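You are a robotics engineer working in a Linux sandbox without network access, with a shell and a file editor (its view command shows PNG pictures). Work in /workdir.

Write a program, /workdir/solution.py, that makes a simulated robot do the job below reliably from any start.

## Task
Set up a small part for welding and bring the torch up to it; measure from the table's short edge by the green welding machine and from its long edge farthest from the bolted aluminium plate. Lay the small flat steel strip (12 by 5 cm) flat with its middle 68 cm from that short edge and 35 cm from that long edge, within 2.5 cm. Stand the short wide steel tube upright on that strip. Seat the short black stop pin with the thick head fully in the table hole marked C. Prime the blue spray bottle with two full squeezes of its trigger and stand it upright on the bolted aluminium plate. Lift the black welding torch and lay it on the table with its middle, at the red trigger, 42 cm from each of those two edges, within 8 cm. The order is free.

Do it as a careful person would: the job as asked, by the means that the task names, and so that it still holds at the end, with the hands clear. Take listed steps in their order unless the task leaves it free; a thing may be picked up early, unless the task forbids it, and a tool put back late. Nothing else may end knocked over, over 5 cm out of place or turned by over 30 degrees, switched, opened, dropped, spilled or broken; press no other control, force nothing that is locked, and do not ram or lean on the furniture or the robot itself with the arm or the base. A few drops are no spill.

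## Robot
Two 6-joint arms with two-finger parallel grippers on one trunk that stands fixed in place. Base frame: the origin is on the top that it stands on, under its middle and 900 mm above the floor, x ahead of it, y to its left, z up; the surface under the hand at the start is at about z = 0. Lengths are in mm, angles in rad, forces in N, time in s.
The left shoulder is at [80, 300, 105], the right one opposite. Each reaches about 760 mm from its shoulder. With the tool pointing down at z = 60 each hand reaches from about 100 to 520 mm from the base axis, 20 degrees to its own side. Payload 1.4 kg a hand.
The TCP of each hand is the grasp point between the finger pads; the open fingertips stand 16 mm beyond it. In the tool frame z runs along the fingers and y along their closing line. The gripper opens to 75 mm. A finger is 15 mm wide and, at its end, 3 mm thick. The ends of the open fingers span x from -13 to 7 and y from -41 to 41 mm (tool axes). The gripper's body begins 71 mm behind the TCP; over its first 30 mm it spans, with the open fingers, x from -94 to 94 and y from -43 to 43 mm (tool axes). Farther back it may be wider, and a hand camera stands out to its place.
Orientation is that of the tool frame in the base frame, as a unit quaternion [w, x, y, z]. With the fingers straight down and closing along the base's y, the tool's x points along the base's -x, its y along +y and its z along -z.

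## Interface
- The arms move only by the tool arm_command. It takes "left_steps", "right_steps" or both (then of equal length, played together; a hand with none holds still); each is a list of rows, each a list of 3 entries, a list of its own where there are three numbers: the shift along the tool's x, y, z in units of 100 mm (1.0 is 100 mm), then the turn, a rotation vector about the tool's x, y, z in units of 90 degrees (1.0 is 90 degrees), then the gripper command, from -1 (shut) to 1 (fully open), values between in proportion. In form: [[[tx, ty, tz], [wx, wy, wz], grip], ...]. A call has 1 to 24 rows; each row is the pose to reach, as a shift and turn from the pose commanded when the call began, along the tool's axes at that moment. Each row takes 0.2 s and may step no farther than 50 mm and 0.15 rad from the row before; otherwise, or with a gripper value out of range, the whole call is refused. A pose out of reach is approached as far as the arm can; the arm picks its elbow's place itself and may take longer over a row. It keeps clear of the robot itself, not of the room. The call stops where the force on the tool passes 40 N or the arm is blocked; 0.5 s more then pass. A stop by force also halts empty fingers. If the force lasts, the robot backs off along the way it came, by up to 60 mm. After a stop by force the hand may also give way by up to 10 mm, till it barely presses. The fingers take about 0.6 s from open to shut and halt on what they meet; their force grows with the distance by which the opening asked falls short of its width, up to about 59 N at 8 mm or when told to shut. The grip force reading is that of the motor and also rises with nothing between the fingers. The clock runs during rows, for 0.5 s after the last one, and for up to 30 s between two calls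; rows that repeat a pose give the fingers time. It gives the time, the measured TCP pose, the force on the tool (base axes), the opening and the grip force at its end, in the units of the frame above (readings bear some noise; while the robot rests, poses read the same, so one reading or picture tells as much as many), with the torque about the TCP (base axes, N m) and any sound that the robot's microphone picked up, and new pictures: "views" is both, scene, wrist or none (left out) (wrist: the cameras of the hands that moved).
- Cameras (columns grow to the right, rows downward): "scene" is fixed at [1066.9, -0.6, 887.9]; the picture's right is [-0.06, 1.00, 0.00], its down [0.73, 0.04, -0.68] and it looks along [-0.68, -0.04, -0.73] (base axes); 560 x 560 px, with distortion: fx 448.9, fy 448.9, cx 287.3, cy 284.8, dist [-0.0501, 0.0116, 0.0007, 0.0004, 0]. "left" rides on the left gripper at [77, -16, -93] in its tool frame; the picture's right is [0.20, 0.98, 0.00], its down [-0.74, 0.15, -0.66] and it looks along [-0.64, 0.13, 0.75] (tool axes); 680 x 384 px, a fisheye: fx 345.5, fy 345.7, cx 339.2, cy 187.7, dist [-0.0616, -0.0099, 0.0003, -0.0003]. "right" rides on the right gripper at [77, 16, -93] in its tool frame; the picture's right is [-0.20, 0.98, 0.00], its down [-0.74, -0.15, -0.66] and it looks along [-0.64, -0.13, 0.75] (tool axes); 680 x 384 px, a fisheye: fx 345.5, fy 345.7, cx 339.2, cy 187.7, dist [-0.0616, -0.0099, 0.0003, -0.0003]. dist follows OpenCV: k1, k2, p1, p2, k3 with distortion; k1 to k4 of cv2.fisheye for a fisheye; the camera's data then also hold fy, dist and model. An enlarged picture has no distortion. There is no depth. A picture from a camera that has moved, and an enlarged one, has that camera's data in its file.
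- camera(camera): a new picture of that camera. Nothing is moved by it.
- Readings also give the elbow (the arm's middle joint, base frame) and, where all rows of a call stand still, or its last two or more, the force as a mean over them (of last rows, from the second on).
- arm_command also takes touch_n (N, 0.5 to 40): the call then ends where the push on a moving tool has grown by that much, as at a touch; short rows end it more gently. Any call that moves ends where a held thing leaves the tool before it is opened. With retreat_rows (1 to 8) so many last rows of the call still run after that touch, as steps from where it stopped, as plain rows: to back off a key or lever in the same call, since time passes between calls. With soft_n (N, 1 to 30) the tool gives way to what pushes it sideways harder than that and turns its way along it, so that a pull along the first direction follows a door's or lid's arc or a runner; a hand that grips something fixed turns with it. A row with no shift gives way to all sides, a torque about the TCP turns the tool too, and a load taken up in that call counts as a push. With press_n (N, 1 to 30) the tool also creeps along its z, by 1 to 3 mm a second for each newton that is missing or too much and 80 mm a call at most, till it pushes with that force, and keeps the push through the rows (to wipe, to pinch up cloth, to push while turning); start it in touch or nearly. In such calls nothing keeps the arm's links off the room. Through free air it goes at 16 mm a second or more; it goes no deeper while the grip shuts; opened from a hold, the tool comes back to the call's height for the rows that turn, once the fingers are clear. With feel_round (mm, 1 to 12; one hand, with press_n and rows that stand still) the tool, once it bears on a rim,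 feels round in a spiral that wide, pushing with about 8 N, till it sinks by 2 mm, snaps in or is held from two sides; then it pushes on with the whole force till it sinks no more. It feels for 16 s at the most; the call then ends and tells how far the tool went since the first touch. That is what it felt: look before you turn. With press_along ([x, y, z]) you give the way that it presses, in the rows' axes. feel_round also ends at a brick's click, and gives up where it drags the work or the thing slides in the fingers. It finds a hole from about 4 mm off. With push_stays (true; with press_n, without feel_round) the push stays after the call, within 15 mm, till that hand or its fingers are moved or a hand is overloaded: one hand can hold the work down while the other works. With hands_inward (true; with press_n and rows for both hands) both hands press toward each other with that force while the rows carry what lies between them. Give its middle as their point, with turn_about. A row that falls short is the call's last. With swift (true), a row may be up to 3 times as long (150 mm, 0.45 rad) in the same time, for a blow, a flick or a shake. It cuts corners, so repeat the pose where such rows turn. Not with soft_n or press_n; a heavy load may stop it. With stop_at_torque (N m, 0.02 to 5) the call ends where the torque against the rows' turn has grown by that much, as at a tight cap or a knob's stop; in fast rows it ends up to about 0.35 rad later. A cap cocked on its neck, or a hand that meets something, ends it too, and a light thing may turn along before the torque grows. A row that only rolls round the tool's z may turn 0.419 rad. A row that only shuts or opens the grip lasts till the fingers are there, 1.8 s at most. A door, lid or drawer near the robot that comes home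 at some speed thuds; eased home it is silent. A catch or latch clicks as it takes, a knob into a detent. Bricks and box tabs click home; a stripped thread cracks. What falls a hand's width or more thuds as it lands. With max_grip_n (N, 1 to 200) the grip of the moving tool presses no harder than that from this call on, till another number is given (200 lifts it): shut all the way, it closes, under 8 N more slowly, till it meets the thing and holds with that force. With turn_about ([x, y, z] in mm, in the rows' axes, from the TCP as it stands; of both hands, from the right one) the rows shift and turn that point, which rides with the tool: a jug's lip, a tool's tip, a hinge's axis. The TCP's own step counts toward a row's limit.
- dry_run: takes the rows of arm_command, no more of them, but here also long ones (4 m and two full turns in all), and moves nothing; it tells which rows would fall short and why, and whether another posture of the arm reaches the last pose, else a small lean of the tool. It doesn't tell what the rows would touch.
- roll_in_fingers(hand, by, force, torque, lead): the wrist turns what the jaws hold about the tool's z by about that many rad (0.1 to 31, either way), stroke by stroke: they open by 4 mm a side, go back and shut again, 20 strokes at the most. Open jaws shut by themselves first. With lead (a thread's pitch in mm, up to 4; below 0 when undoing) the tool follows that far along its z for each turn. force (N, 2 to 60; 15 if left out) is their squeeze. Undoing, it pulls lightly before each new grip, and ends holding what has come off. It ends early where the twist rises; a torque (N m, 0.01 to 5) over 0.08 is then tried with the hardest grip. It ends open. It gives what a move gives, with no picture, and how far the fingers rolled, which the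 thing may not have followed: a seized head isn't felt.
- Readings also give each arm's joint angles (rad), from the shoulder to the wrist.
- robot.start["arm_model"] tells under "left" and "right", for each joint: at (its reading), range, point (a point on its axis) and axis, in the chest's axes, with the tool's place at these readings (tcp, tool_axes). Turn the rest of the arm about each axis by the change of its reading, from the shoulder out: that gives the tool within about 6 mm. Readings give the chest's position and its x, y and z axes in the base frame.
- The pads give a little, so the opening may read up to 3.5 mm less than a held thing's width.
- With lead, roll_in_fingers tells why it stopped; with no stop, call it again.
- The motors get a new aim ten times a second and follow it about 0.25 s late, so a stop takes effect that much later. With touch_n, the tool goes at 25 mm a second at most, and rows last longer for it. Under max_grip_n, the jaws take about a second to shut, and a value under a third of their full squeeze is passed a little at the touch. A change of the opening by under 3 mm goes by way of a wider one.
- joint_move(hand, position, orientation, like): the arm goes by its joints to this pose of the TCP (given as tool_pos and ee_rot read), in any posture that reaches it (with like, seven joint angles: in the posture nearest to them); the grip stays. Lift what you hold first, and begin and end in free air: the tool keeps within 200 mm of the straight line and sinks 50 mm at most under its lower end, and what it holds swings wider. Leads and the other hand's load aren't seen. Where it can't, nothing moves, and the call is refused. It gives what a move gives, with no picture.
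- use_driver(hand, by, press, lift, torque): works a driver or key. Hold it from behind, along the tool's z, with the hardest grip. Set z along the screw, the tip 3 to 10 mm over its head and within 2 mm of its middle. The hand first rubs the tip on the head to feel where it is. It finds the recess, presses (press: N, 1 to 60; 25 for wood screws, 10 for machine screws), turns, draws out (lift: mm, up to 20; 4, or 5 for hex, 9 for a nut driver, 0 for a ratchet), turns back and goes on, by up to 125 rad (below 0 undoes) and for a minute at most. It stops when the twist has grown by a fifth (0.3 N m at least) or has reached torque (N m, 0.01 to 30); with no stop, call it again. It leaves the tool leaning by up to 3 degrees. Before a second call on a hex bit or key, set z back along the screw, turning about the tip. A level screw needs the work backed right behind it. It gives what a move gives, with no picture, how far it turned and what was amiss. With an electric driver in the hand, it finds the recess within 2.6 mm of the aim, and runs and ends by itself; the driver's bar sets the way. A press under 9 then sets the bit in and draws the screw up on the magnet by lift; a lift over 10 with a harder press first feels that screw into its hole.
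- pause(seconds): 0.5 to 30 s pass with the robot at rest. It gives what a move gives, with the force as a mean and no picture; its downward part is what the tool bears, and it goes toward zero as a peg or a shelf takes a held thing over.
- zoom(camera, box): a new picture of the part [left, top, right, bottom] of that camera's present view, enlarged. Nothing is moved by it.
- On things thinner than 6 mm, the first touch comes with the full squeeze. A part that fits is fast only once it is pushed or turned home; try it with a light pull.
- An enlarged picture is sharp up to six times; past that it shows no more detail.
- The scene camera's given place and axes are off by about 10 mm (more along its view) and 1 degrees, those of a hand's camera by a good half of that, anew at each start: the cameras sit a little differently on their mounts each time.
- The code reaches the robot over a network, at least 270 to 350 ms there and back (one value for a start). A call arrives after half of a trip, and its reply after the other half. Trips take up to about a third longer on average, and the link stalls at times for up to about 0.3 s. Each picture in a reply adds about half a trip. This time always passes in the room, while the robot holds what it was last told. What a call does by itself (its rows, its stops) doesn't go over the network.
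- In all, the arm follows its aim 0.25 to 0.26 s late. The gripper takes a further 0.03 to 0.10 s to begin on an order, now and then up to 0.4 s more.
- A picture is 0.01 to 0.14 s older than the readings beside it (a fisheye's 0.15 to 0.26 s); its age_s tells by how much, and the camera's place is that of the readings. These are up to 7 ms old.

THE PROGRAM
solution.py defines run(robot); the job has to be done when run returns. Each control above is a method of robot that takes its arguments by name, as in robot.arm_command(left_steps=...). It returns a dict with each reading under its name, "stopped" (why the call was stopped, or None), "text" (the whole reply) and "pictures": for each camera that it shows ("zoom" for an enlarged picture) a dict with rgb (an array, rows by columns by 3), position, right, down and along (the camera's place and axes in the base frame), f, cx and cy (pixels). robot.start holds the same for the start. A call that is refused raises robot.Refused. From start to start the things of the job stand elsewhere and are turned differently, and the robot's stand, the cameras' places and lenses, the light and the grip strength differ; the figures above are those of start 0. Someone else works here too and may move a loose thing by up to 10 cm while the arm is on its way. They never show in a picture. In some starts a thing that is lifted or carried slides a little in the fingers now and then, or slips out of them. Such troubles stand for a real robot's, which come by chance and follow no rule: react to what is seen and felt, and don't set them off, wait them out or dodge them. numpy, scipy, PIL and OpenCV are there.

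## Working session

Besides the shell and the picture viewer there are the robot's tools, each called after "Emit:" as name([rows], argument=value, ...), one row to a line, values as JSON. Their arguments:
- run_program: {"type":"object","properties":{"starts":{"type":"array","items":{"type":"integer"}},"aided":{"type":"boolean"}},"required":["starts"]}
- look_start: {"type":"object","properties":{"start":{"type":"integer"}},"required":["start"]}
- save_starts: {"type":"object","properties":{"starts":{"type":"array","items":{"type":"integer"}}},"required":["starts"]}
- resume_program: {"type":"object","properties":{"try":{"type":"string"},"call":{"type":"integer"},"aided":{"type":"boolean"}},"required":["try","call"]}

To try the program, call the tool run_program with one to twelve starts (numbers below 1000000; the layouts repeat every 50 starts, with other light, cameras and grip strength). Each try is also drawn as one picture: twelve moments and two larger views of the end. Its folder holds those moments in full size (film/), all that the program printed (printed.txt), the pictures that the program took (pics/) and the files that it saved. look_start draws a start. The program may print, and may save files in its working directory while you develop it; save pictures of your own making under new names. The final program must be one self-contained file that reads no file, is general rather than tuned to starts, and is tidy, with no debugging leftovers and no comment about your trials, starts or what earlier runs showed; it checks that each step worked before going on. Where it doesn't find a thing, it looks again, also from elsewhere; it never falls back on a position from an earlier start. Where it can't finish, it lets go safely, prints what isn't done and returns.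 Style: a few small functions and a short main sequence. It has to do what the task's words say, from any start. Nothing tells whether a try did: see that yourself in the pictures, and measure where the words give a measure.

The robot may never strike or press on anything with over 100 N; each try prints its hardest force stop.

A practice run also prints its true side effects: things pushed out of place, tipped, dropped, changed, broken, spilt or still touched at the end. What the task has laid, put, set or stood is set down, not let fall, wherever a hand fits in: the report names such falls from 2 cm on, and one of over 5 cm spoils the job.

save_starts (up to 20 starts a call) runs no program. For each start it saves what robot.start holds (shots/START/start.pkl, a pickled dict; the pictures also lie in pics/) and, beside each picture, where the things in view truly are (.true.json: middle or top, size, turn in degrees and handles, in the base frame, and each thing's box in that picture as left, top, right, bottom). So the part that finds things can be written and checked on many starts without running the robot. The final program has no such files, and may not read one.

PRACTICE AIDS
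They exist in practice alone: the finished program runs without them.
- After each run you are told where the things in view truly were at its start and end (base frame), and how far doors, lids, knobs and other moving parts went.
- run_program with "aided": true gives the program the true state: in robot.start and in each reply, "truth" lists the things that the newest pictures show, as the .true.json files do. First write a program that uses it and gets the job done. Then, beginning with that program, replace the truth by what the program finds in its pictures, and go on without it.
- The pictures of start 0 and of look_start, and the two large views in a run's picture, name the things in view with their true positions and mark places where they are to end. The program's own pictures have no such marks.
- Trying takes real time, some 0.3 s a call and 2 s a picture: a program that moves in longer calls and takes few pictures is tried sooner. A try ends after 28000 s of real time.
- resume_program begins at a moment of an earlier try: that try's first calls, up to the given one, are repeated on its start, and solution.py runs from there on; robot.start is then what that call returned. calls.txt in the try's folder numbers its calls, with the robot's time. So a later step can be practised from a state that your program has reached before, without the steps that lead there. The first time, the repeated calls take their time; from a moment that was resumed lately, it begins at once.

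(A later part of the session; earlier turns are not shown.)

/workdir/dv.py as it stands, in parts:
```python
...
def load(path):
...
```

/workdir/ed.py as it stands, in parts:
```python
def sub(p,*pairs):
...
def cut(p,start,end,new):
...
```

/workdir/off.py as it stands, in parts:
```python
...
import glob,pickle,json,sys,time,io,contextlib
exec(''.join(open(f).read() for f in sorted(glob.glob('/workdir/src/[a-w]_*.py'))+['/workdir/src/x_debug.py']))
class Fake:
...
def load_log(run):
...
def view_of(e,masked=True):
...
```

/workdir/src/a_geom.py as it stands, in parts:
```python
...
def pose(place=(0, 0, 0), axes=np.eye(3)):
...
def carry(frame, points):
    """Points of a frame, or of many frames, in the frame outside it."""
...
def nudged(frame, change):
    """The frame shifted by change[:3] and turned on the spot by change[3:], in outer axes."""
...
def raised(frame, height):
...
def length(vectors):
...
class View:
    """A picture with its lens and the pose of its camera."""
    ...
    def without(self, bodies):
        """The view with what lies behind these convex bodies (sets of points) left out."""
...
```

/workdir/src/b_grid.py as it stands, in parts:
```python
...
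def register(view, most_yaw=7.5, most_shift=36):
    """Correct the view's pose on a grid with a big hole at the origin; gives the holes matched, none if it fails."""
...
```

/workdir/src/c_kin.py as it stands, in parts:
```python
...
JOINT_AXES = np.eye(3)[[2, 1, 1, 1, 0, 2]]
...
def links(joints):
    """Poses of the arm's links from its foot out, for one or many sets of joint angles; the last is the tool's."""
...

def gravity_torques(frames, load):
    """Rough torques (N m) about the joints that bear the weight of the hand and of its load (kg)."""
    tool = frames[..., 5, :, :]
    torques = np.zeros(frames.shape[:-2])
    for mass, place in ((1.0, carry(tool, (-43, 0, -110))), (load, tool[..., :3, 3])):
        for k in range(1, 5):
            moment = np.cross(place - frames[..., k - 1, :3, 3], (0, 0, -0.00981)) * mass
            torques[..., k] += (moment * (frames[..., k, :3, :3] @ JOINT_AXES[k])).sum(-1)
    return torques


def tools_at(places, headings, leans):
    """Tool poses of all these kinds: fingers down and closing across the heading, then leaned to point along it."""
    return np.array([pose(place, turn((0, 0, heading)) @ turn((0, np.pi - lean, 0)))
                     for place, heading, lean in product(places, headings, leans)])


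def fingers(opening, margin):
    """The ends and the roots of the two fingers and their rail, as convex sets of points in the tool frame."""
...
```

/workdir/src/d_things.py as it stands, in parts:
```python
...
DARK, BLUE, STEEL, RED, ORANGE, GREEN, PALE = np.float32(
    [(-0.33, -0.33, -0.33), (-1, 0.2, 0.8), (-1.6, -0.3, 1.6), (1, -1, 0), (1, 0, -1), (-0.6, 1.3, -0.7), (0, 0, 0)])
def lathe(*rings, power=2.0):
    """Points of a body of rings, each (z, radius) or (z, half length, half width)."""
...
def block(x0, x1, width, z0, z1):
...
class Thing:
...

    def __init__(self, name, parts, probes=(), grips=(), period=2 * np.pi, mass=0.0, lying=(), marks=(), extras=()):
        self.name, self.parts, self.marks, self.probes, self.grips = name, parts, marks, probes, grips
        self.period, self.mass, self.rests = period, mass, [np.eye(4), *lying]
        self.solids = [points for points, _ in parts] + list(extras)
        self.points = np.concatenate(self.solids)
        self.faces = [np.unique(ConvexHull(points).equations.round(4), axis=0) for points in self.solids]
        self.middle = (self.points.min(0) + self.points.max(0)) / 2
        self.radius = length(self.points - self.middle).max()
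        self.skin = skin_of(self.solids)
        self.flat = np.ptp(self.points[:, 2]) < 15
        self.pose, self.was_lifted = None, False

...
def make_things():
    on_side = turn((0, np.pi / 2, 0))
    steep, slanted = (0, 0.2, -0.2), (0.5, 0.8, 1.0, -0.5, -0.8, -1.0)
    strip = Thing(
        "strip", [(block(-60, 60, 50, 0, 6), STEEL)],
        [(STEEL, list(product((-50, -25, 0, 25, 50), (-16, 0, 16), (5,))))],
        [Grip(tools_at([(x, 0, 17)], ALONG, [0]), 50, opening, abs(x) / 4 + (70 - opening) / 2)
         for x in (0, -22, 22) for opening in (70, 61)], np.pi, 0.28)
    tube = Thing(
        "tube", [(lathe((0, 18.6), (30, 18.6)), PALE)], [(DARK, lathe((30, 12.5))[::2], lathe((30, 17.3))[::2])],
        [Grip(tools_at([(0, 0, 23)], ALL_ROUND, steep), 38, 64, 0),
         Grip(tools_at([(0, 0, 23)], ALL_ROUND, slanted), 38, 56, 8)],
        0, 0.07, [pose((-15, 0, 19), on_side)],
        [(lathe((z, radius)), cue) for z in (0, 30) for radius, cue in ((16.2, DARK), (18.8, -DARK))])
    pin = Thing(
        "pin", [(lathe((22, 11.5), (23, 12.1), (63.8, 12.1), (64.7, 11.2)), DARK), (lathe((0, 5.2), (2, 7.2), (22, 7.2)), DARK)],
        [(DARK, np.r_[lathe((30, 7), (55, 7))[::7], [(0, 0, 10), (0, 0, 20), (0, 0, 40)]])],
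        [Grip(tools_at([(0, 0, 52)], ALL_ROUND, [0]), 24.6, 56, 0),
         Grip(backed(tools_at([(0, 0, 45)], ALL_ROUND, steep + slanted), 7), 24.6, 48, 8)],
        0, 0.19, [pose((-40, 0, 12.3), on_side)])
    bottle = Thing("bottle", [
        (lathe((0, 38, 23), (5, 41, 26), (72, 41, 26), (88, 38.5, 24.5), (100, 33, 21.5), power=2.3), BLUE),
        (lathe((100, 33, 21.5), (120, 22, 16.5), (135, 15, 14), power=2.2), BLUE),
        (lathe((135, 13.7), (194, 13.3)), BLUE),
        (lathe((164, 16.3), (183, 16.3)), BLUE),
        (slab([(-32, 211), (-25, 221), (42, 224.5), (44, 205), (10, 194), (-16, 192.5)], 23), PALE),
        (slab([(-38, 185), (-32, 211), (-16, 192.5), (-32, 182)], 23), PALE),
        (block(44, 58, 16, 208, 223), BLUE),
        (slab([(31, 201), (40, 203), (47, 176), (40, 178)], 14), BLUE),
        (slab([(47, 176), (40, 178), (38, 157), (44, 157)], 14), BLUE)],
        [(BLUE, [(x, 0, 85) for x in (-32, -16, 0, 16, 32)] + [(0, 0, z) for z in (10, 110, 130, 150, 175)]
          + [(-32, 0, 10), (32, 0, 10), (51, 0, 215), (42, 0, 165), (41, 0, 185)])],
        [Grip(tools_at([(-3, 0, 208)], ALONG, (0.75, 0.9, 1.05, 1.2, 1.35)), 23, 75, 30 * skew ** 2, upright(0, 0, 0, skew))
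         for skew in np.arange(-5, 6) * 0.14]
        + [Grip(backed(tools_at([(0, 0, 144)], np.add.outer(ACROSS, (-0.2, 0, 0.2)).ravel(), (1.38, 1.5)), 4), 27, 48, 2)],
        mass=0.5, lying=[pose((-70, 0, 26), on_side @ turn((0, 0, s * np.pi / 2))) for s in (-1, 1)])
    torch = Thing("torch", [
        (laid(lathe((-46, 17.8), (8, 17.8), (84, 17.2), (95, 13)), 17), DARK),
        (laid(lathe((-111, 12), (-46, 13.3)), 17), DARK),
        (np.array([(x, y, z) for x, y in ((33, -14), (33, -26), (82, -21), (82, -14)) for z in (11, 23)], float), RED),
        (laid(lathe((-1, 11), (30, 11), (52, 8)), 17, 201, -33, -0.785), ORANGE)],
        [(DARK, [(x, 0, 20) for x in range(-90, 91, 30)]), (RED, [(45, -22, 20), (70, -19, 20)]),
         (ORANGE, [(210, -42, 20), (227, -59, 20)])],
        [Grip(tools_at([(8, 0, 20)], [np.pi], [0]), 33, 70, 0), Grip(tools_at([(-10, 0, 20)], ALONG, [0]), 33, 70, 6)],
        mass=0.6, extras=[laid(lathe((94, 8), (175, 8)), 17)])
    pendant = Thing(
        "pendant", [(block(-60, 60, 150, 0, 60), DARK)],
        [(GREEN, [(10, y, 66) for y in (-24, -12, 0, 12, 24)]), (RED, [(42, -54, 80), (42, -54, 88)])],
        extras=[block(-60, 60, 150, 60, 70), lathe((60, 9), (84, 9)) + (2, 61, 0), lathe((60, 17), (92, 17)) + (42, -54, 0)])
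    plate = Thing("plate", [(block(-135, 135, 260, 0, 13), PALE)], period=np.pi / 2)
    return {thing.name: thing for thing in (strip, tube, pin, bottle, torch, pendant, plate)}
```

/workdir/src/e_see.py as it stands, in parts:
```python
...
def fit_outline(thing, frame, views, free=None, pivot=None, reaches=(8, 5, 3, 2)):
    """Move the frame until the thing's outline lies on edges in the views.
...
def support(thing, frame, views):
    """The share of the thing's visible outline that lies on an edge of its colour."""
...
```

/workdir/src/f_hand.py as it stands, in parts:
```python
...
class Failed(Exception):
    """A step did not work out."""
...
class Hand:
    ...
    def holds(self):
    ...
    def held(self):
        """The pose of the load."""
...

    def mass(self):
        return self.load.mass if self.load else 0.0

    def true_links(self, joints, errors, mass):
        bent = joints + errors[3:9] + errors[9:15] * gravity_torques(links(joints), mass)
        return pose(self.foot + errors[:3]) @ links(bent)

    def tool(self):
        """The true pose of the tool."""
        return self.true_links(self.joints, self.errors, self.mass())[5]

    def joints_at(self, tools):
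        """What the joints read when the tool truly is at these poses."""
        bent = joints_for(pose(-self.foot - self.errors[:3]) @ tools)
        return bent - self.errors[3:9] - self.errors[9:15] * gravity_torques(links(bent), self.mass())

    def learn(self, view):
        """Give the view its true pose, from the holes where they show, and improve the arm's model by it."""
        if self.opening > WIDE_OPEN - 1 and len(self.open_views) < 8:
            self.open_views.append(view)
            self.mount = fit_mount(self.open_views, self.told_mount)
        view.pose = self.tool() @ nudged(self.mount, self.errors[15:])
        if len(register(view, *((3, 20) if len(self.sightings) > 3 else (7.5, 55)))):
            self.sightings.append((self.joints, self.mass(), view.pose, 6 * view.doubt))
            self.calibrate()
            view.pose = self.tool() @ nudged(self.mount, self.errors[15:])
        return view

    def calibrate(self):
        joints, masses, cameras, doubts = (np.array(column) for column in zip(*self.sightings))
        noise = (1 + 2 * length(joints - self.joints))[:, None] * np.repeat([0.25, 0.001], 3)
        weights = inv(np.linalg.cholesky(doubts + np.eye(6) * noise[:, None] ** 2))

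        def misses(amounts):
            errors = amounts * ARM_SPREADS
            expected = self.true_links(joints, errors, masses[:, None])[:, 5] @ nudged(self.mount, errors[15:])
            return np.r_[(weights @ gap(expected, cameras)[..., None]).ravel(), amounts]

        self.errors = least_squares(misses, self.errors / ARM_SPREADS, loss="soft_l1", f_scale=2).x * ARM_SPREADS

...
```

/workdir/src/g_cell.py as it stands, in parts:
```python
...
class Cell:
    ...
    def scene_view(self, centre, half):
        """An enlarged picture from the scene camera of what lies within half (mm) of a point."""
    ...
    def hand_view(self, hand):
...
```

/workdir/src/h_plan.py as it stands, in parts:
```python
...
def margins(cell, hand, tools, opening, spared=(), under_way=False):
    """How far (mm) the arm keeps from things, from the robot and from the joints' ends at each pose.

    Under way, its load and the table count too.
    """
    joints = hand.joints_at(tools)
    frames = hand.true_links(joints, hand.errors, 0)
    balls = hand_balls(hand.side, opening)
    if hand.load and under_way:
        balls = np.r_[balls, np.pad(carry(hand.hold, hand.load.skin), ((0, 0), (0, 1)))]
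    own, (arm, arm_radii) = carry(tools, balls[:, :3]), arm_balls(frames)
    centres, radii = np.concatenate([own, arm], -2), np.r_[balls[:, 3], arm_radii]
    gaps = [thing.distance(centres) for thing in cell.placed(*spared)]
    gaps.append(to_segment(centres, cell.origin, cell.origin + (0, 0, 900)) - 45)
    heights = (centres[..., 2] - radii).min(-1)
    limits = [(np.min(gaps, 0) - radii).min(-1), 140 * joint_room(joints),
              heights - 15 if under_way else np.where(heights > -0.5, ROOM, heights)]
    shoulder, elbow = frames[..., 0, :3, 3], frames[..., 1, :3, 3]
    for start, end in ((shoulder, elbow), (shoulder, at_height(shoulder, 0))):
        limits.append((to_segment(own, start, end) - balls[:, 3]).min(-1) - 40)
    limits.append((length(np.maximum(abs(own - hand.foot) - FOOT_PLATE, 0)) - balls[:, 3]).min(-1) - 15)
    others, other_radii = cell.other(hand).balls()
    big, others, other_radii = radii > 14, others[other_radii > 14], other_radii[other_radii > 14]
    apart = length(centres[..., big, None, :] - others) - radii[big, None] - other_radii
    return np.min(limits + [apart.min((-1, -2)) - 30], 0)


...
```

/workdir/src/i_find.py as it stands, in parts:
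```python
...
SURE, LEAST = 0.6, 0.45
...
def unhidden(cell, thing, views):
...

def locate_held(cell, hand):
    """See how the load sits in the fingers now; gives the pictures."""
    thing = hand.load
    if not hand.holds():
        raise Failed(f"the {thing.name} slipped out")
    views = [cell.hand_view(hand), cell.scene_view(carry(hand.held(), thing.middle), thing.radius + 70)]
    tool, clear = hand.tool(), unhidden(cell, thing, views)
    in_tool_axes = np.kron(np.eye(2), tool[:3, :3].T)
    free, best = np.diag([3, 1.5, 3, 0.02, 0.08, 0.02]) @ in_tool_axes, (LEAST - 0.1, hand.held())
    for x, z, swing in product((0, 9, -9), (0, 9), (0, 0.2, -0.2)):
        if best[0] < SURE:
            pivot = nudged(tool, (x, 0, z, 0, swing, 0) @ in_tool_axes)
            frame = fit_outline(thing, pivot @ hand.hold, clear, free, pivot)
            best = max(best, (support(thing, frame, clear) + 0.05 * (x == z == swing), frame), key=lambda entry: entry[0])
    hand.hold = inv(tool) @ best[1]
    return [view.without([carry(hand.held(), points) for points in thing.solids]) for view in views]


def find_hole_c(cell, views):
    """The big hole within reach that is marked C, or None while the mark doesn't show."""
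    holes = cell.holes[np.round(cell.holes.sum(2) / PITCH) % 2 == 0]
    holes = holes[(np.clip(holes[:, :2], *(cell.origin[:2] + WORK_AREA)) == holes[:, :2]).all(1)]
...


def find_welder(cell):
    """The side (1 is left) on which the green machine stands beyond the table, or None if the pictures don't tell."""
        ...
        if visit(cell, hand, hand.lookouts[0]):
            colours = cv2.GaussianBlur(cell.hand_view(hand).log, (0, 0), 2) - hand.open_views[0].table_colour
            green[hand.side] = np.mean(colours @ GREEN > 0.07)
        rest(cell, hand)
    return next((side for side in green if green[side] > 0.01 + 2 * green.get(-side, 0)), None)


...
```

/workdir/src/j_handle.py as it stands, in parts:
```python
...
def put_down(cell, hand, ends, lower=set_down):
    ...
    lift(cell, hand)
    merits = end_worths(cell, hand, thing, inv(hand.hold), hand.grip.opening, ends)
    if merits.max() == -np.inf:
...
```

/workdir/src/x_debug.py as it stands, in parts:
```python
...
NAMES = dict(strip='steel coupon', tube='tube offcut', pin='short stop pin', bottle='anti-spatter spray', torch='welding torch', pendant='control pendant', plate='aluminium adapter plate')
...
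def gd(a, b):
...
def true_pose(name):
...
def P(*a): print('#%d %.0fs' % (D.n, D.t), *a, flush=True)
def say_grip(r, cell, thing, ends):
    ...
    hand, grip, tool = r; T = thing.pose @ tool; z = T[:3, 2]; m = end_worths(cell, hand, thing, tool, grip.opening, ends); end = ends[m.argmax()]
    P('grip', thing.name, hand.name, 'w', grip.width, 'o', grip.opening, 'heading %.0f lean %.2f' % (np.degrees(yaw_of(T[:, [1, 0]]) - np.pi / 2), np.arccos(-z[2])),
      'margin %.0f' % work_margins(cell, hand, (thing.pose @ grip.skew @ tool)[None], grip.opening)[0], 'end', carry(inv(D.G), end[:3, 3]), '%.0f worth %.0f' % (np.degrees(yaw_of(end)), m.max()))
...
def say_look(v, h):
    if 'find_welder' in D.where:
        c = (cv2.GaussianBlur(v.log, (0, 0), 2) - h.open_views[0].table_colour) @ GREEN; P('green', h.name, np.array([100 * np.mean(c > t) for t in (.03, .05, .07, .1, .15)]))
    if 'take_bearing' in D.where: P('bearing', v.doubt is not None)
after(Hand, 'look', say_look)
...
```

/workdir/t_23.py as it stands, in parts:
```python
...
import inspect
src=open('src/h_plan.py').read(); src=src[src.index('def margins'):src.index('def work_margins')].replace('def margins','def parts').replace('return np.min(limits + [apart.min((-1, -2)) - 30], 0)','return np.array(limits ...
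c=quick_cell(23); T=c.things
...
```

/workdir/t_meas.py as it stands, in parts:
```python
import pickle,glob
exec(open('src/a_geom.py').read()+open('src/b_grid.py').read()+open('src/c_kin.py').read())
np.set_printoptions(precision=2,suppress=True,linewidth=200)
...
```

View /workdir/viz/a.png

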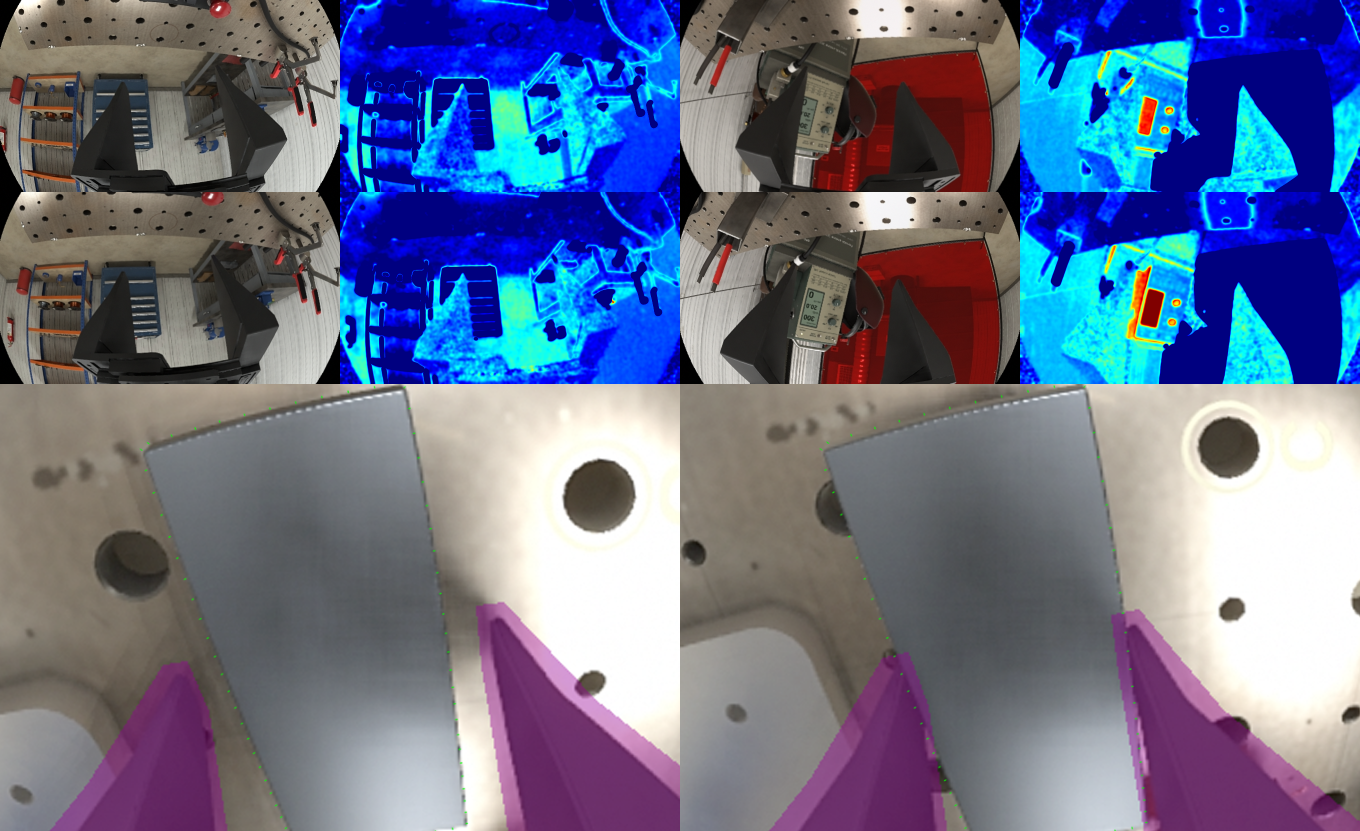

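```bash
cd /workdir && python3 - <<'E'
from ed import *
sub('d_things.py','[(block(-60, 60, 50, 0, 6), STEEL)]','[(block(-59.7, 59.7, 49.4, 5.4, 6), STEEL)]','''for opening in (70, 61)], np.pi, 0.28)''','''for opening in (70, 61)], np.pi, extras=[block(-60, 60, 50, 0, 6)])''',
'0, 0.07, [pose','0, [pose','0, 0.19, [pose((-40, 0, 12.3), on_side)])','0, [pose((-40, 0, 12.3), on_side)], [(lathe((64.7, 11.2)), DARK)])','mass=0.5, lying','lying','mass=0.6, extras','extras',
'period=2 * np.pi, mass=0.0, lying','period=2 * np.pi, lying','self.period, self.mass, self.rests = period, mass, [','self.period, self.rests = period, [',
'(lathe((0, 5.2), (2, 7.2), (22, 7.2)), DARK)','(lathe((0, 5.2), (2, 7.2), (22, 7.2)), PALE)')
cut('c_kin.py','def gravity_torques','def tools_at','''def gravity_torques(frames):
    """Rough torques (N m) about the joints that bear the weight of the hand."""
    middle, torques = carry(frames[..., 5, :, :], (-43, 0, -110)), np.zeros(frames.shape[:-2])
    for k in range(1, 5):
        moment = np.cross(middle - frames[..., k - 1, :3, 3], (0, 0, -0.00981))
        torques[..., k] = (moment * (frames[..., k, :3, :3] @ JOINT_AXES[k])).sum(-1)
    return torques


''')
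sub('f_hand.py','''    def mass(self):
        return self.load.mass if self.load else 0.0

''','','def true_links(self, joints, errors, mass)','def true_links(self, joints, errors)','gravity_torques(links(joints), mass)','gravity_torques(links(joints))',
'self.errors, self.mass())','self.errors)','gravity_torques(links(bent), self.mass())','gravity_torques(links(bent))','(self.joints, self.mass(), view.pose','(self.joints, view.pose',
'joints, masses, cameras','joints, cameras','errors, masses[:, None])','errors)')
sub('h_plan.py','hand.errors, 0)','hand.errors)')
cut('i_find.py','def locate_held','def find_hole_c','''def fit_held(thing, tool, hold, views):
    """The pose of a load on the tool: about as it was taken, unless it clearly has slid or swung in the fingers."""
    in_tool_axes = np.kron(np.eye(2), tool[:3, :3].T)

    def fitted(change, free):
        pivot = nudged(tool, change @ in_tool_axes)
        frame = fit_outline(thing, pivot @ hold, views, np.diag(free) @ in_tool_axes, pivot, (5, 3, 2, 2))
        return support(thing, frame, views), inv(tool) @ frame

    still = fitted(np.zeros(6), (2, 1.5, 0.02, 1e-4, 1e-4, 0.02))
    slides = [fitted((x, 0, z, 0, swing, 0), (3, 1.5, 3, 1e-3, 0.08, 0.02))
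              for x, z, swing in product((0, 8, -8), (0, 8), (0, 0.2, -0.2)) if still[0] < SURE + 0.15]
    return max([(still[0] + 0.12, still[1]), (LEAST, hold)] + slides, key=lambda entry: entry[0])[1]


def locate_held(cell, hand):
    """See how the load sits in the fingers now; gives the pictures."""
    thing = hand.load
    if not hand.holds():
        raise Failed(f"the {thing.name} slipped out")
    views = [cell.hand_view(hand), cell.scene_view(carry(hand.held(), thing.middle), thing.radius + 70)]
    hand.hold = fit_held(thing, hand.tool(), hand.hold, unhidden(cell, thing, views))
    return [view.without([carry(hand.held(), points) for points in thing.solids]) for view in views]


''')
sub('i_find.py','''            colours = cv2.GaussianBlur(cell.hand_view(hand).log, (0, 0), 2) - hand.open_views[0].table_colour
            green[hand.side] = np.mean(colours @ GREEN > 0.07)
''','''            green[hand.side] = green_share(cell.hand_view(hand))
''','green[side] > 0.01 + 2 * green.get(-side, 0)','green[side] > 0.002 + 3 * green.get(-side, 0)','''def find_welder(cell):''','''def green_share(view):
    """The share of the picture that is green against its own whites."""
    colours = cv2.GaussianBlur(view.log, (0, 0), 2).reshape(-1, 3)
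    white = np.median(colours[colours.sum(1) >= np.percentile(colours.sum(1), 75)], 0)
    red, green, blue = (colours - white).T
    return np.mean(green > np.maximum(red, blue) + 0.05)


def find_welder(cell):''')
cut('x_debug.py',"        c = (cv2.Gauss","    if 'take_bearing'","        P('green', h.name, '%.4f' % green_share(v))\n")
sub('x_debug.py','np.arccos(-z[2])','np.arccos(min(1, -z[2]))')
sub('j_handle.py','inv(hand.hold), hand.grip.opening, ends)','inv(hand.hold), hand.grip.opening, raised(ends, 3))')
E
cat > t_fit.py <<'E'
from off import *
T=make_things(); name=sys.argv[1]; th=T[name]; np.set_printoptions(precision=1)
for run in sys.argv[2:]:
  log=load_log(run)
  for a,b in zip(log,log[1:]):
    if a['hand'] and a['hands'][a['hand']]['load']==name and (a['truth'][NAMES[name]]['tilt']%90)<2:
        V=[view_of(a),view_of(b)]; F=true_pose(name); tool=a['hands'][a['hand']]['tool']; hold=inv(tool)@F; out=[]
        tip=lambda h:carry(tool@h,(0,0,0))-F[:3,3]
        for ch in ((1.5,0,0,0,0,0),(0,0,-5,0,0,0),(-6,0,0,0,0,0),(2,0,-3,0,.15,0),(0,0,-8,0,-.25,0)):
            h=fit_held(th,tool,nudged(np.eye(4),ch)@hold,V); out.append('%s %.0f° %.2f'%(tip(h),np.degrees(np.arccos(min(1,(tool@h)[2,2]))),support(th,tool@h,V)))
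        print(run[-2:],a['call'],' | '.join(out),flush=True)
E
export OMP_NUM_THREADS=1; python3 t_fit.py pin 018_start0 018_start5 > /tmp/a.txt 2>&1 & python3 t_fit.py strip 018_start0 018_start5 2>&1 | awk 'NR%3==1'; wait; cat /tmp/a.txt
```

```text
t0 130 [-0.4 -0.4  0. ] 0° 0.82 | [-0.3 -0.3  0.5] 1° 0.84 | [-0.4 -0.4  0. ] 0° 0.82 | [-0.3 -0.3  0.5] 1° 0.84 | [-0.3 -0.3  0.5] 0° 0.84
t0 261 [ 0.1 -0.3 -0. ] 0° 0.85 | [ 0.1 -0.2 -0.3] 1° 0.86 | [ 0.1 -0.3 -0. ] 0° 0.85 | [ 0.1 -0.2 -0.3] 1° 0.86 | [ 0.1 -0.2 -0.3] 1° 0.86
t5 125 [ 0.3 -0.   0. ] 0° 0.82 | [0.2 0.1 0.8] 1° 0.88 | [ 0.3 -0.   0. ] 0° 0.82 | [0.2 0.1 0.8] 1° 0.88 | [0.2 0.1 0.8] 1° 0.88
t5 253 [-0.1  0.2  0. ] 0° 0.84 | [-0.1 -0.2 -0.1] 1° 0.88 | [-0.1  0.2  0. ] 0° 0.84 | [-0.1 -0.2 -0.1] 1° 0.88 | [-0.1 -0.2 -0.1] 1° 0.88
t0 482 [ 1.4  0.1 -0. ] 0° 0.83 | [ 0.6  0.1 -0.6] 1° 0.83 | [ 1.4  0.1 -0. ] 0° 0.82 | [ 0.6  0.2 -0.6] 1° 0.83 | [ 0.6  0.1 -0.5] 1° 0.83
t0 516 [ 2. -0. -0.] 0° 0.74 | [ 0.2 -0.   0.2] 2° 0.85 | [ 2. -0. -0.] 0° 0.74 | [ 0.2 -0.   0.1] 2° 0.85 | [ 0.1 -0.   0.1] 2° 0.84
t0 566 [ 1.2 -0.5  0. ] 0° 0.84 | [ 0.3 -0.5 -0.2] 1° 0.86 | [ 1.2 -0.5  0. ] 0° 0.84 | [ 0.3 -0.5 -0.2] 1° 0.86 | [ 0.3 -0.5 -0.2] 1° 0.86
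t0 570 [ 0.6 -0.3  0. ] 0° 0.75 | [ 1.9 -0.7 -2.6] 1° 0.79 | [ 0.6 -0.3  0. ] 0° 0.75 | [ 1.9 -0.7 -2.5] 1° 0.79 | [ 1.9 -0.7 -2.6] 1° 0.79
t0 575 [-0.3  1.   0. ] 0° 0.70 | [ 0.6  0.4 -3. ] 2° 0.74 | [-0.3  1.   0. ] 0° 0.69 | [-11.6   3.2   4.1] 9° 0.63 | [ 0.5  0.4 -3. ] 2° 0.74
t0 589 [ 2.  -0.5 -0. ] 0° 0.74 | [ 0.3 -0.6  0.3] 2° 0.83 | [ 2.1 -0.5 -0. ] 0° 0.74 | [ 0.3 -0.6  0.4] 2° 0.82 | [ 0.7 -0.6  0.6] 1° 0.82
t5 480 [-0.4 -0.5 -0. ] 0° 0.80 | [ 0.2 -1.  -1.9] 1° 0.84 | [-0.4 -0.5 -0. ] 0° 0.81 | [ 0.3 -1.1 -2.1] 1° 0.84 | [ 0.2 -1.  -1.9] 1° 0.83
t5 484 [-0.   0.5  0. ] 0° 0.77 | [-0.7  0.4 -1.1] 1° 0.80 | [-0.   0.5  0. ] 0° 0.77 | [-0.7  0.4 -1.1] 1° 0.80 | [-0.5  0.5 -0.8] 1° 0.79
t5 490 [ 0.5  0.1 -0. ] 0° 0.65 | [-1.3  0.1 -1.6] 4° 0.75 | [ 0.5  0.1 -0. ] 0° 0.65 | [-1.2  0.1 -1.5] 4° 0.75 | [-1.4  0.1 -1.6] 4° 0.75
```

```bash
cd /workdir && cat > t_stand.py <<'E'
from off import *
T=make_things(); name=sys.argv[1]; th=T[name]; np.set_printoptions(precision=1)
for run in sys.argv[2:]:
  log=load_log(run)
  for a in log:
    if a['hand'] and a['where'][-1:]==['locate'] and NAMES[name] in a['fresh'] and a['truth'][NAMES[name]]['tilt']==0:
        v=view_of(a); F=true_pose(name)
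        if length(a['hands'][a['hand']]['tool'][:2,3]-F[:2,3])>20: continue
        f=fit_outline(th,F,[v]); s=support(th,f,[v]); g=fit_outline(th,F,[v],np.diag([15,15,15,0,0,0])[:3]); p0=v.pose
        n=register(v,3,20); f2=fit_outline(th,F,[v])
        print(run[-2:],a['call'],'z%.0f'%p0[2,3],(f-F)[:3,3],'%.2f'%s,'zfree',(g-F)[:3,3],'%.2f'%support(th,g,[v]),'reg',len(n),gd(p0,v.pose),(f2-F)[:3,3])
E
python3 t_stand.py pin 018_start0 018_start5
```

```text
t0 469 z217 [1.3 1.4 0. ] 0.74 zfree [ 1.9  1.2 -1. ] 0.45 reg 57 [-1.7  1.1 -3.9 -0.9 -0.7 -0.1] [-0.2  0.2  0. ]
t0 474 z188 [2.5 0.5 0. ] 0.78 zfree [ 2.6  0.5 -0.1] 0.45 reg 56 [-1.9  0.5 -3.9 -0.7 -0.6  0.2] [-0.1  0.2  0. ]
t0 477 z150 [2.6 0.4 0. ] 0.78 zfree [0.1 0.8 2.2] 0.56 reg 40 [-1.1  0.2 -3.2 -0.5 -0.5  0.2] [-0.2  0.4  0. ]
t0 523 z213 [ 2.1 -0.6  0. ] 0.79 zfree [ 1.8 -0.5  0.6] 0.60 reg 65 [-1.1  1.1 -4.9 -0.4 -0.5 -0. ] [0.1 0.3 0. ]
t0 553 z216 [ 1.9 -0.4  0. ] 0.77 zfree [ 2.6 -0.5 -1.3] 0.63 reg 70 [-1.   1.1 -4.  -0.3 -0.4 -0. ] [0.1 0.4 0. ]
t0 559 z187 [2.  0.2 0. ] 0.78 zfree [ 2.1  0.2 -0.1] 0.59 reg 65 [-0.4  0.3 -3.9 -0.3 -0.4 -0.1] [0.  0.4 0. ]
t0 562 z150 [3.4 0.2 0. ] 0.76 zfree [1.8 0.5 1.5] 0.53 reg 39 [-1.2 -0.2 -3.2 -0.2 -0.3  0.2] [0.  0.4 0. ]
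t0 596 z221 [ 2.2 -0.8  0. ] 0.75 zfree [ 3.4 -1.2 -2.2] 0.60 reg 69 [-1.3  0.8 -3.4 -0.2 -0.4  0. ] [0.4 0.  0. ]
t5 466 z220 [ 0.2 -0.4  0. ] 0.76 zfree [ 0.9 -0.9 -1.5] 0.70 reg 65 [-0.3  1.4 -1.9 -0.3 -0.3 -0.3] [-0.3  0.3  0. ]
t5 471 z193 [ 0.6 -0.1  0. ] 0.80 zfree [ 1.2 -0.5 -1. ] 0.72 reg 45 [-1.   0.1 -1.3 -0.1 -0.2  0.1] [-0.4  0.2  0. ]
t5 476 z156 [0.  0.2 0. ] 0.82 zfree [-0.   0.2  0.1] 0.82 reg 36 [-0.5  0.  -0.9 -0.1 -0.3 -0. ] [-0.3  0.2  0. ]
```

```bash
cd /workdir && cat > t_sight.py <<'E'
from off import *
run=sys.argv[1]; log=load_log(run); S={'left':[],'right':[]}
st={h:View(load(f'runs/{run}/pics/000_{h}.png')) for h in S}
for e in log:
    if e['hand']:
        v=view_of(e,False); n=register(v,3,20)
        if len(n): S[e['hand']].append(dict(call=e['call'],told=v.told,pose=v.pose,doubt=v.doubt,n=len(n),model=e['pose'],load=e['hands'][e['hand']]['load'],tool=e['hands'][e['hand']]['tool'],where=e['where']))
pickle.dump(S,open(f'runs/{run}/sight.pkl','wb'))
E
export OMP_NUM_THREADS=1; python3 t_sight.py 018_start0 & python3 t_sight.py 018_start5; wait; python3 - <<'E'
from off import *
for run in ('018_start0','018_start5'):
    S=pickle.load(open(f'runs/{run}/sight.pkl','rb'))['right']
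    for s in S[:24]+S[-8:] if run[-1]=='0' else S[:6]+S[-6:]: print(s['call'],s['n'],s['load'],s['tool'][:3,3].round(),gd(s['model'],s['pose']),'sd',np.sqrt(np.diag(s['doubt'])*6)*(1,1,1,57,57,57))
E
```

```text
4 78 None [ 285. -316.  122.] [ 0.1  0.   0.   0.   0.  -0. ] sd [0.7 0.9 0.7 0.1 0.1 0.1]
11 84 None [ 201. -338.  153.] [-0.2 -0.1 -0.1  0.1 -0.  -0. ] sd [0.6 1.1 0.7 0.1 0.1 0.1]
14 99 None [ 178. -270.  147.] [-0.4  0.4  0.2 -0.1 -0.  -0.1] sd [0.7 0.7 0.7 0.1 0.1 0.1]
16 86 None [ 245. -207.  176.] [-0.4  0.  -0.5 -0.1 -0.1  0.1] sd [0.8 1.1 0.9 0.1 0.1 0.1]
24 43 None [ 157. -446.  196.] [-0.7 -3.5  1.1  0.7 -0.1  0.1] sd [1.4 2.  1.9 0.4 0.2 0.1]
32 42 None [ 369. -307.  214.] [-0.3 -2.4 -0.2  0.5 -0.  -0. ] sd [1.1 2.3 1.8 0.4 0.2 0.1]
35 16 None [ 381. -284.  238.] [-0.9 -0.8  0.6  0.3  0.3 -0.2] sd [11.5  6.4  6.8  0.5  0.6  1. ]
39 13 None [ 387. -259.  227.] [-1.5  0.1  1.1  0.   0.1 -0.2] sd [11.2  8.   7.2  0.6  0.6  1.1]
43 11 None [ 402. -229.  208.] [ 0.6  2.2 -0.5  0.1  0.  -0.4] sd [11.9  8.   7.7  0.7  0.6  1.2]
47 17 bottle [ 399. -234.  239.] [ 0.5 -0.3 -0.3  0.  -0.   0.1] sd [9.  7.4 6.9 0.6 0.5 0.9]
105 54 None [ 341. -182.   81.] [-0.5  0.8  0.8 -0.3 -0.1 -0.1] sd [0.8 0.6 0.7 0.2 0.1 0.1]
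110 37 None [ 339. -182.   54.] [-0.3  0.9  0.7 -0.2 -0.1  0.2] sd [1.1 0.7 0.7 0.2 0.2 0.1]
116 54 None [ 367. -170.   84.] [ 0.1  1.6  0.8 -0.3  0.   0.1] sd [0.8 0.6 0.6 0.1 0.1 0.1]
121 40 None [ 366. -170.   55.] [ 0.   0.4  0.4 -0.2 -0.   0.1] sd [0.9 0.7 0.7 0.2 0.2 0.1]
126 20 None [ 367. -170.   18.] [-0.   0.3  0.2 -0.1 -0.1 -0. ] sd [1.2 0.8 0.7 0.3 0.2 0.2]
130 32 strip [ 367. -169.   53.] [ 0.1 -0.3 -0.3 -0.  -0.1 -0.1] sd [1.1 0.8 0.7 0.3 0.2 0.1]
139 53 None [ 369. -169.   81.] [-0.3  0.7  0.1 -0.1 -0.   0.1] sd [0.8 0.6 0.6 0.2 0.1 0.1]
145 72 None [ 201. -362.  148.] [-0.2 -2.   0.1  0.4 -0.   0.2] sd [0.7 1.2 0.7 0.1 0.1 0.1]
148 108 None [ 175. -269.  142.] [-0.1  0.2  0.3 -0.1  0.  -0.1] sd [0.7 0.7 0.7 0.1 0.1 0.1]
150 94 None [ 252. -197.  179.] [-0.2 -0.3 -0.6 -0.2 -0.2  0.1] sd [0.8 1.1 0.9 0.1 0.1 0.1]
159 54 None [ 367. -169.   82.] [-0.1 -0.5  0.3 -0.1  0.  -0.2] sd [0.8 0.6 0.6 0.1 0.1 0.1]
164 37 None [ 368. -169.   56.] [-0.1 -0.3  0.2 -0.1  0.  -0.1] sd [0.9 0.7 0.7 0.2 0.2 0.1]
169 20 None [ 368. -169.   17.] [-0.3  0.4  0.3 -0.2 -0.1  0.1] sd [1.1 0.7 0.7 0.3 0.2 0.2]
173 33 strip [ 368. -168.   52.] [-0.1  0.3  0.   0.1 -0.   0. ] sd [1.1 0.8 0.7 0.3 0.2 0.1]
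562 50 None [127.  27.  51.] [-1.2 -0.2 -3.1 -0.2 -0.3  0.2] sd [0.6 0.8 0.7 0.1 0.2 0.1]
566 86 pin [126.  29.  88.] [-0.2 -0.2 -3.3 -0.1 -0.3  0. ] sd [0.5 0.6 0.6 0.1 0.1 0.1]
570 49 pin [ 306. -203.   82.] [-0.4 -0.4  1.   0.1  0.1  0.1] sd [0.7 0.9 0.8 0.1 0.2 0.1]
575 33 pin [ 307. -204.   59.] [ 0.1 -0.8  0.6  0.1  0.1  0.1] sd [0.9 0.9 1.  0.1 0.3 0.1]
582 22 pin [ 293. -201.   49.] [-0.6 -1.   1.3  0.4 -0.1  0.3] sd [0.9 1.3 1.2 0.2 0.3 0.2]
585 37 pin [ 295. -200.   87.] [-0.3 -1.2  0.2  0.2  0.1  0.1] sd [0.8 1.1 1.  0.1 0.2 0.1]
589 82 pin [129.  22.  83.] [-0.1 -0.5 -3.1 -0.1 -0.4 -0.1] sd [0.5 0.6 0.6 0.1 0.1 0.1]
596 85 None [126.  27. 121.] [-1.3  0.8 -3.4 -0.2 -0.4  0. ] sd [0.6 0.7 0.6 0.1 0.1 0.1]
4 53 None [ 370. -313.  131.] [ 0.   0.  -0.1 -0.  -0.  -0. ] sd [0.9 1.2 1.  0.2 0.2 0.1]
13 84 None [ 203. -338.  150.] [ 0.  -0.2 -0.   0.1 -0.  -0. ] sd [0.6 1.1 0.7 0.1 0.1 0.1]
16 96 None [ 188. -272.  146.] [-0.3  0.3 -0.  -0.1 -0.  -0.1] sd [0.8 0.8 0.7 0.1 0.1 0.1]
19 104 None [ 255. -197.  182.] [-0.6  0.2 -0.5 -0.  -0.1  0. ] sd [0.7 1.1 0.9 0.1 0.1 0.1]
28 43 None [ 166. -448.  194.] [-0.2 -0.4  0.3  0.1 -0.   0.2] sd [1.5 2.  1.9 0.4 0.2 0.1]
70 9 None [466. -95. 174.] [ 0.5  0.1 -0.1 -0.   0.   0.1] sd [2.7 2.4 5.2 0.7 0.4 0.4]
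490 27 pin [ 306. -205.   55.] [-0.3 -0.  -0.4 -0.  -0.1  0.1] sd [1.  0.8 1.2 0.1 0.3 0.1]
499 30 pin [ 297. -199.   62.] [-0.9 -0.7 -0.3  0.1 -0.1  0.2] sd [1.  1.  1.1 0.2 0.3 0.2]
510 32 None [ 255. -172.   89.] [ 0.1 -0.9 -0.3  0.1 -0.   0. ] sd [1.1 1.4 1.3 0.2 0.3 0.2]
516 75 None [ 202. -337.  146.] [ 0.2 -0.2  0.3 -0.  -0.1 -0.1] sd [0.6 1.2 0.7 0.1 0.1 0.1]
519 107 None [ 184. -257.  149.] [ 0.2  0.1  0.4 -0.1  0.  -0.1] sd [0.7 0.8 0.8 0.1 0.1 0.1]
521 100 None [ 238. -195.  174.] [ 0.2 -0.2 -0.3  0.1 -0.1  0. ] sd [0.7 1.  1.  0.1 0.1 0.1]
```

```bash
cd /workdir && ls && ls src && wc -l src/*
```

```text
__pycache__
build.sh
dv.py
ed.py
mont.py
off.py
old
pics
runs
scenes.pkl
shots
solution.py
src
start0
t_23.py
t_a.py
t_b.py
t_c.py
t_cover.py
t_d.py
t_det.py
t_dry.py
t_e.py
t_f.py
t_finger.py
t_fit.py
t_g.py
t_grip.py
t_grips.py
t_held.py
t_log.py
t_meas.py
t_model.py
t_mount.py
t_over.py
t_pin.py
t_pin2.py
t_plan.py
t_reach.py
t_reg.py
t_search.py
t_sight.py
t_stand.py
viz
a_geom.py
b_grid.py
c_kin.py
d_things.py
e_see.py
e_table.py
f_hand.py
g_cell.py
h_plan.py
i_find.py
j_handle.py
k_steps.py
l_run.py
x_debug.py
x_exp.py
y_exp.py
y_look.py
y_run.py
z_dry.py
  170 src/a_geom.py
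  103 src/b_grid.py
   95 src/c_kin.py
  130 src/d_things.py
  181 src/e_see.py
   52 src/e_table.py
  149 src/f_hand.py
   42 src/g_cell.py
  148 src/h_plan.py
  133 src/i_find.py
  155 src/j_handle.py
  152 src/k_steps.py
   18 src/l_run.py
   92 src/x_debug.py
   39 src/x_exp.py
   17 src/y_exp.py
   14 src/y_look.py
    8 src/y_run.py
   16 src/z_dry.py
 1714 total
```

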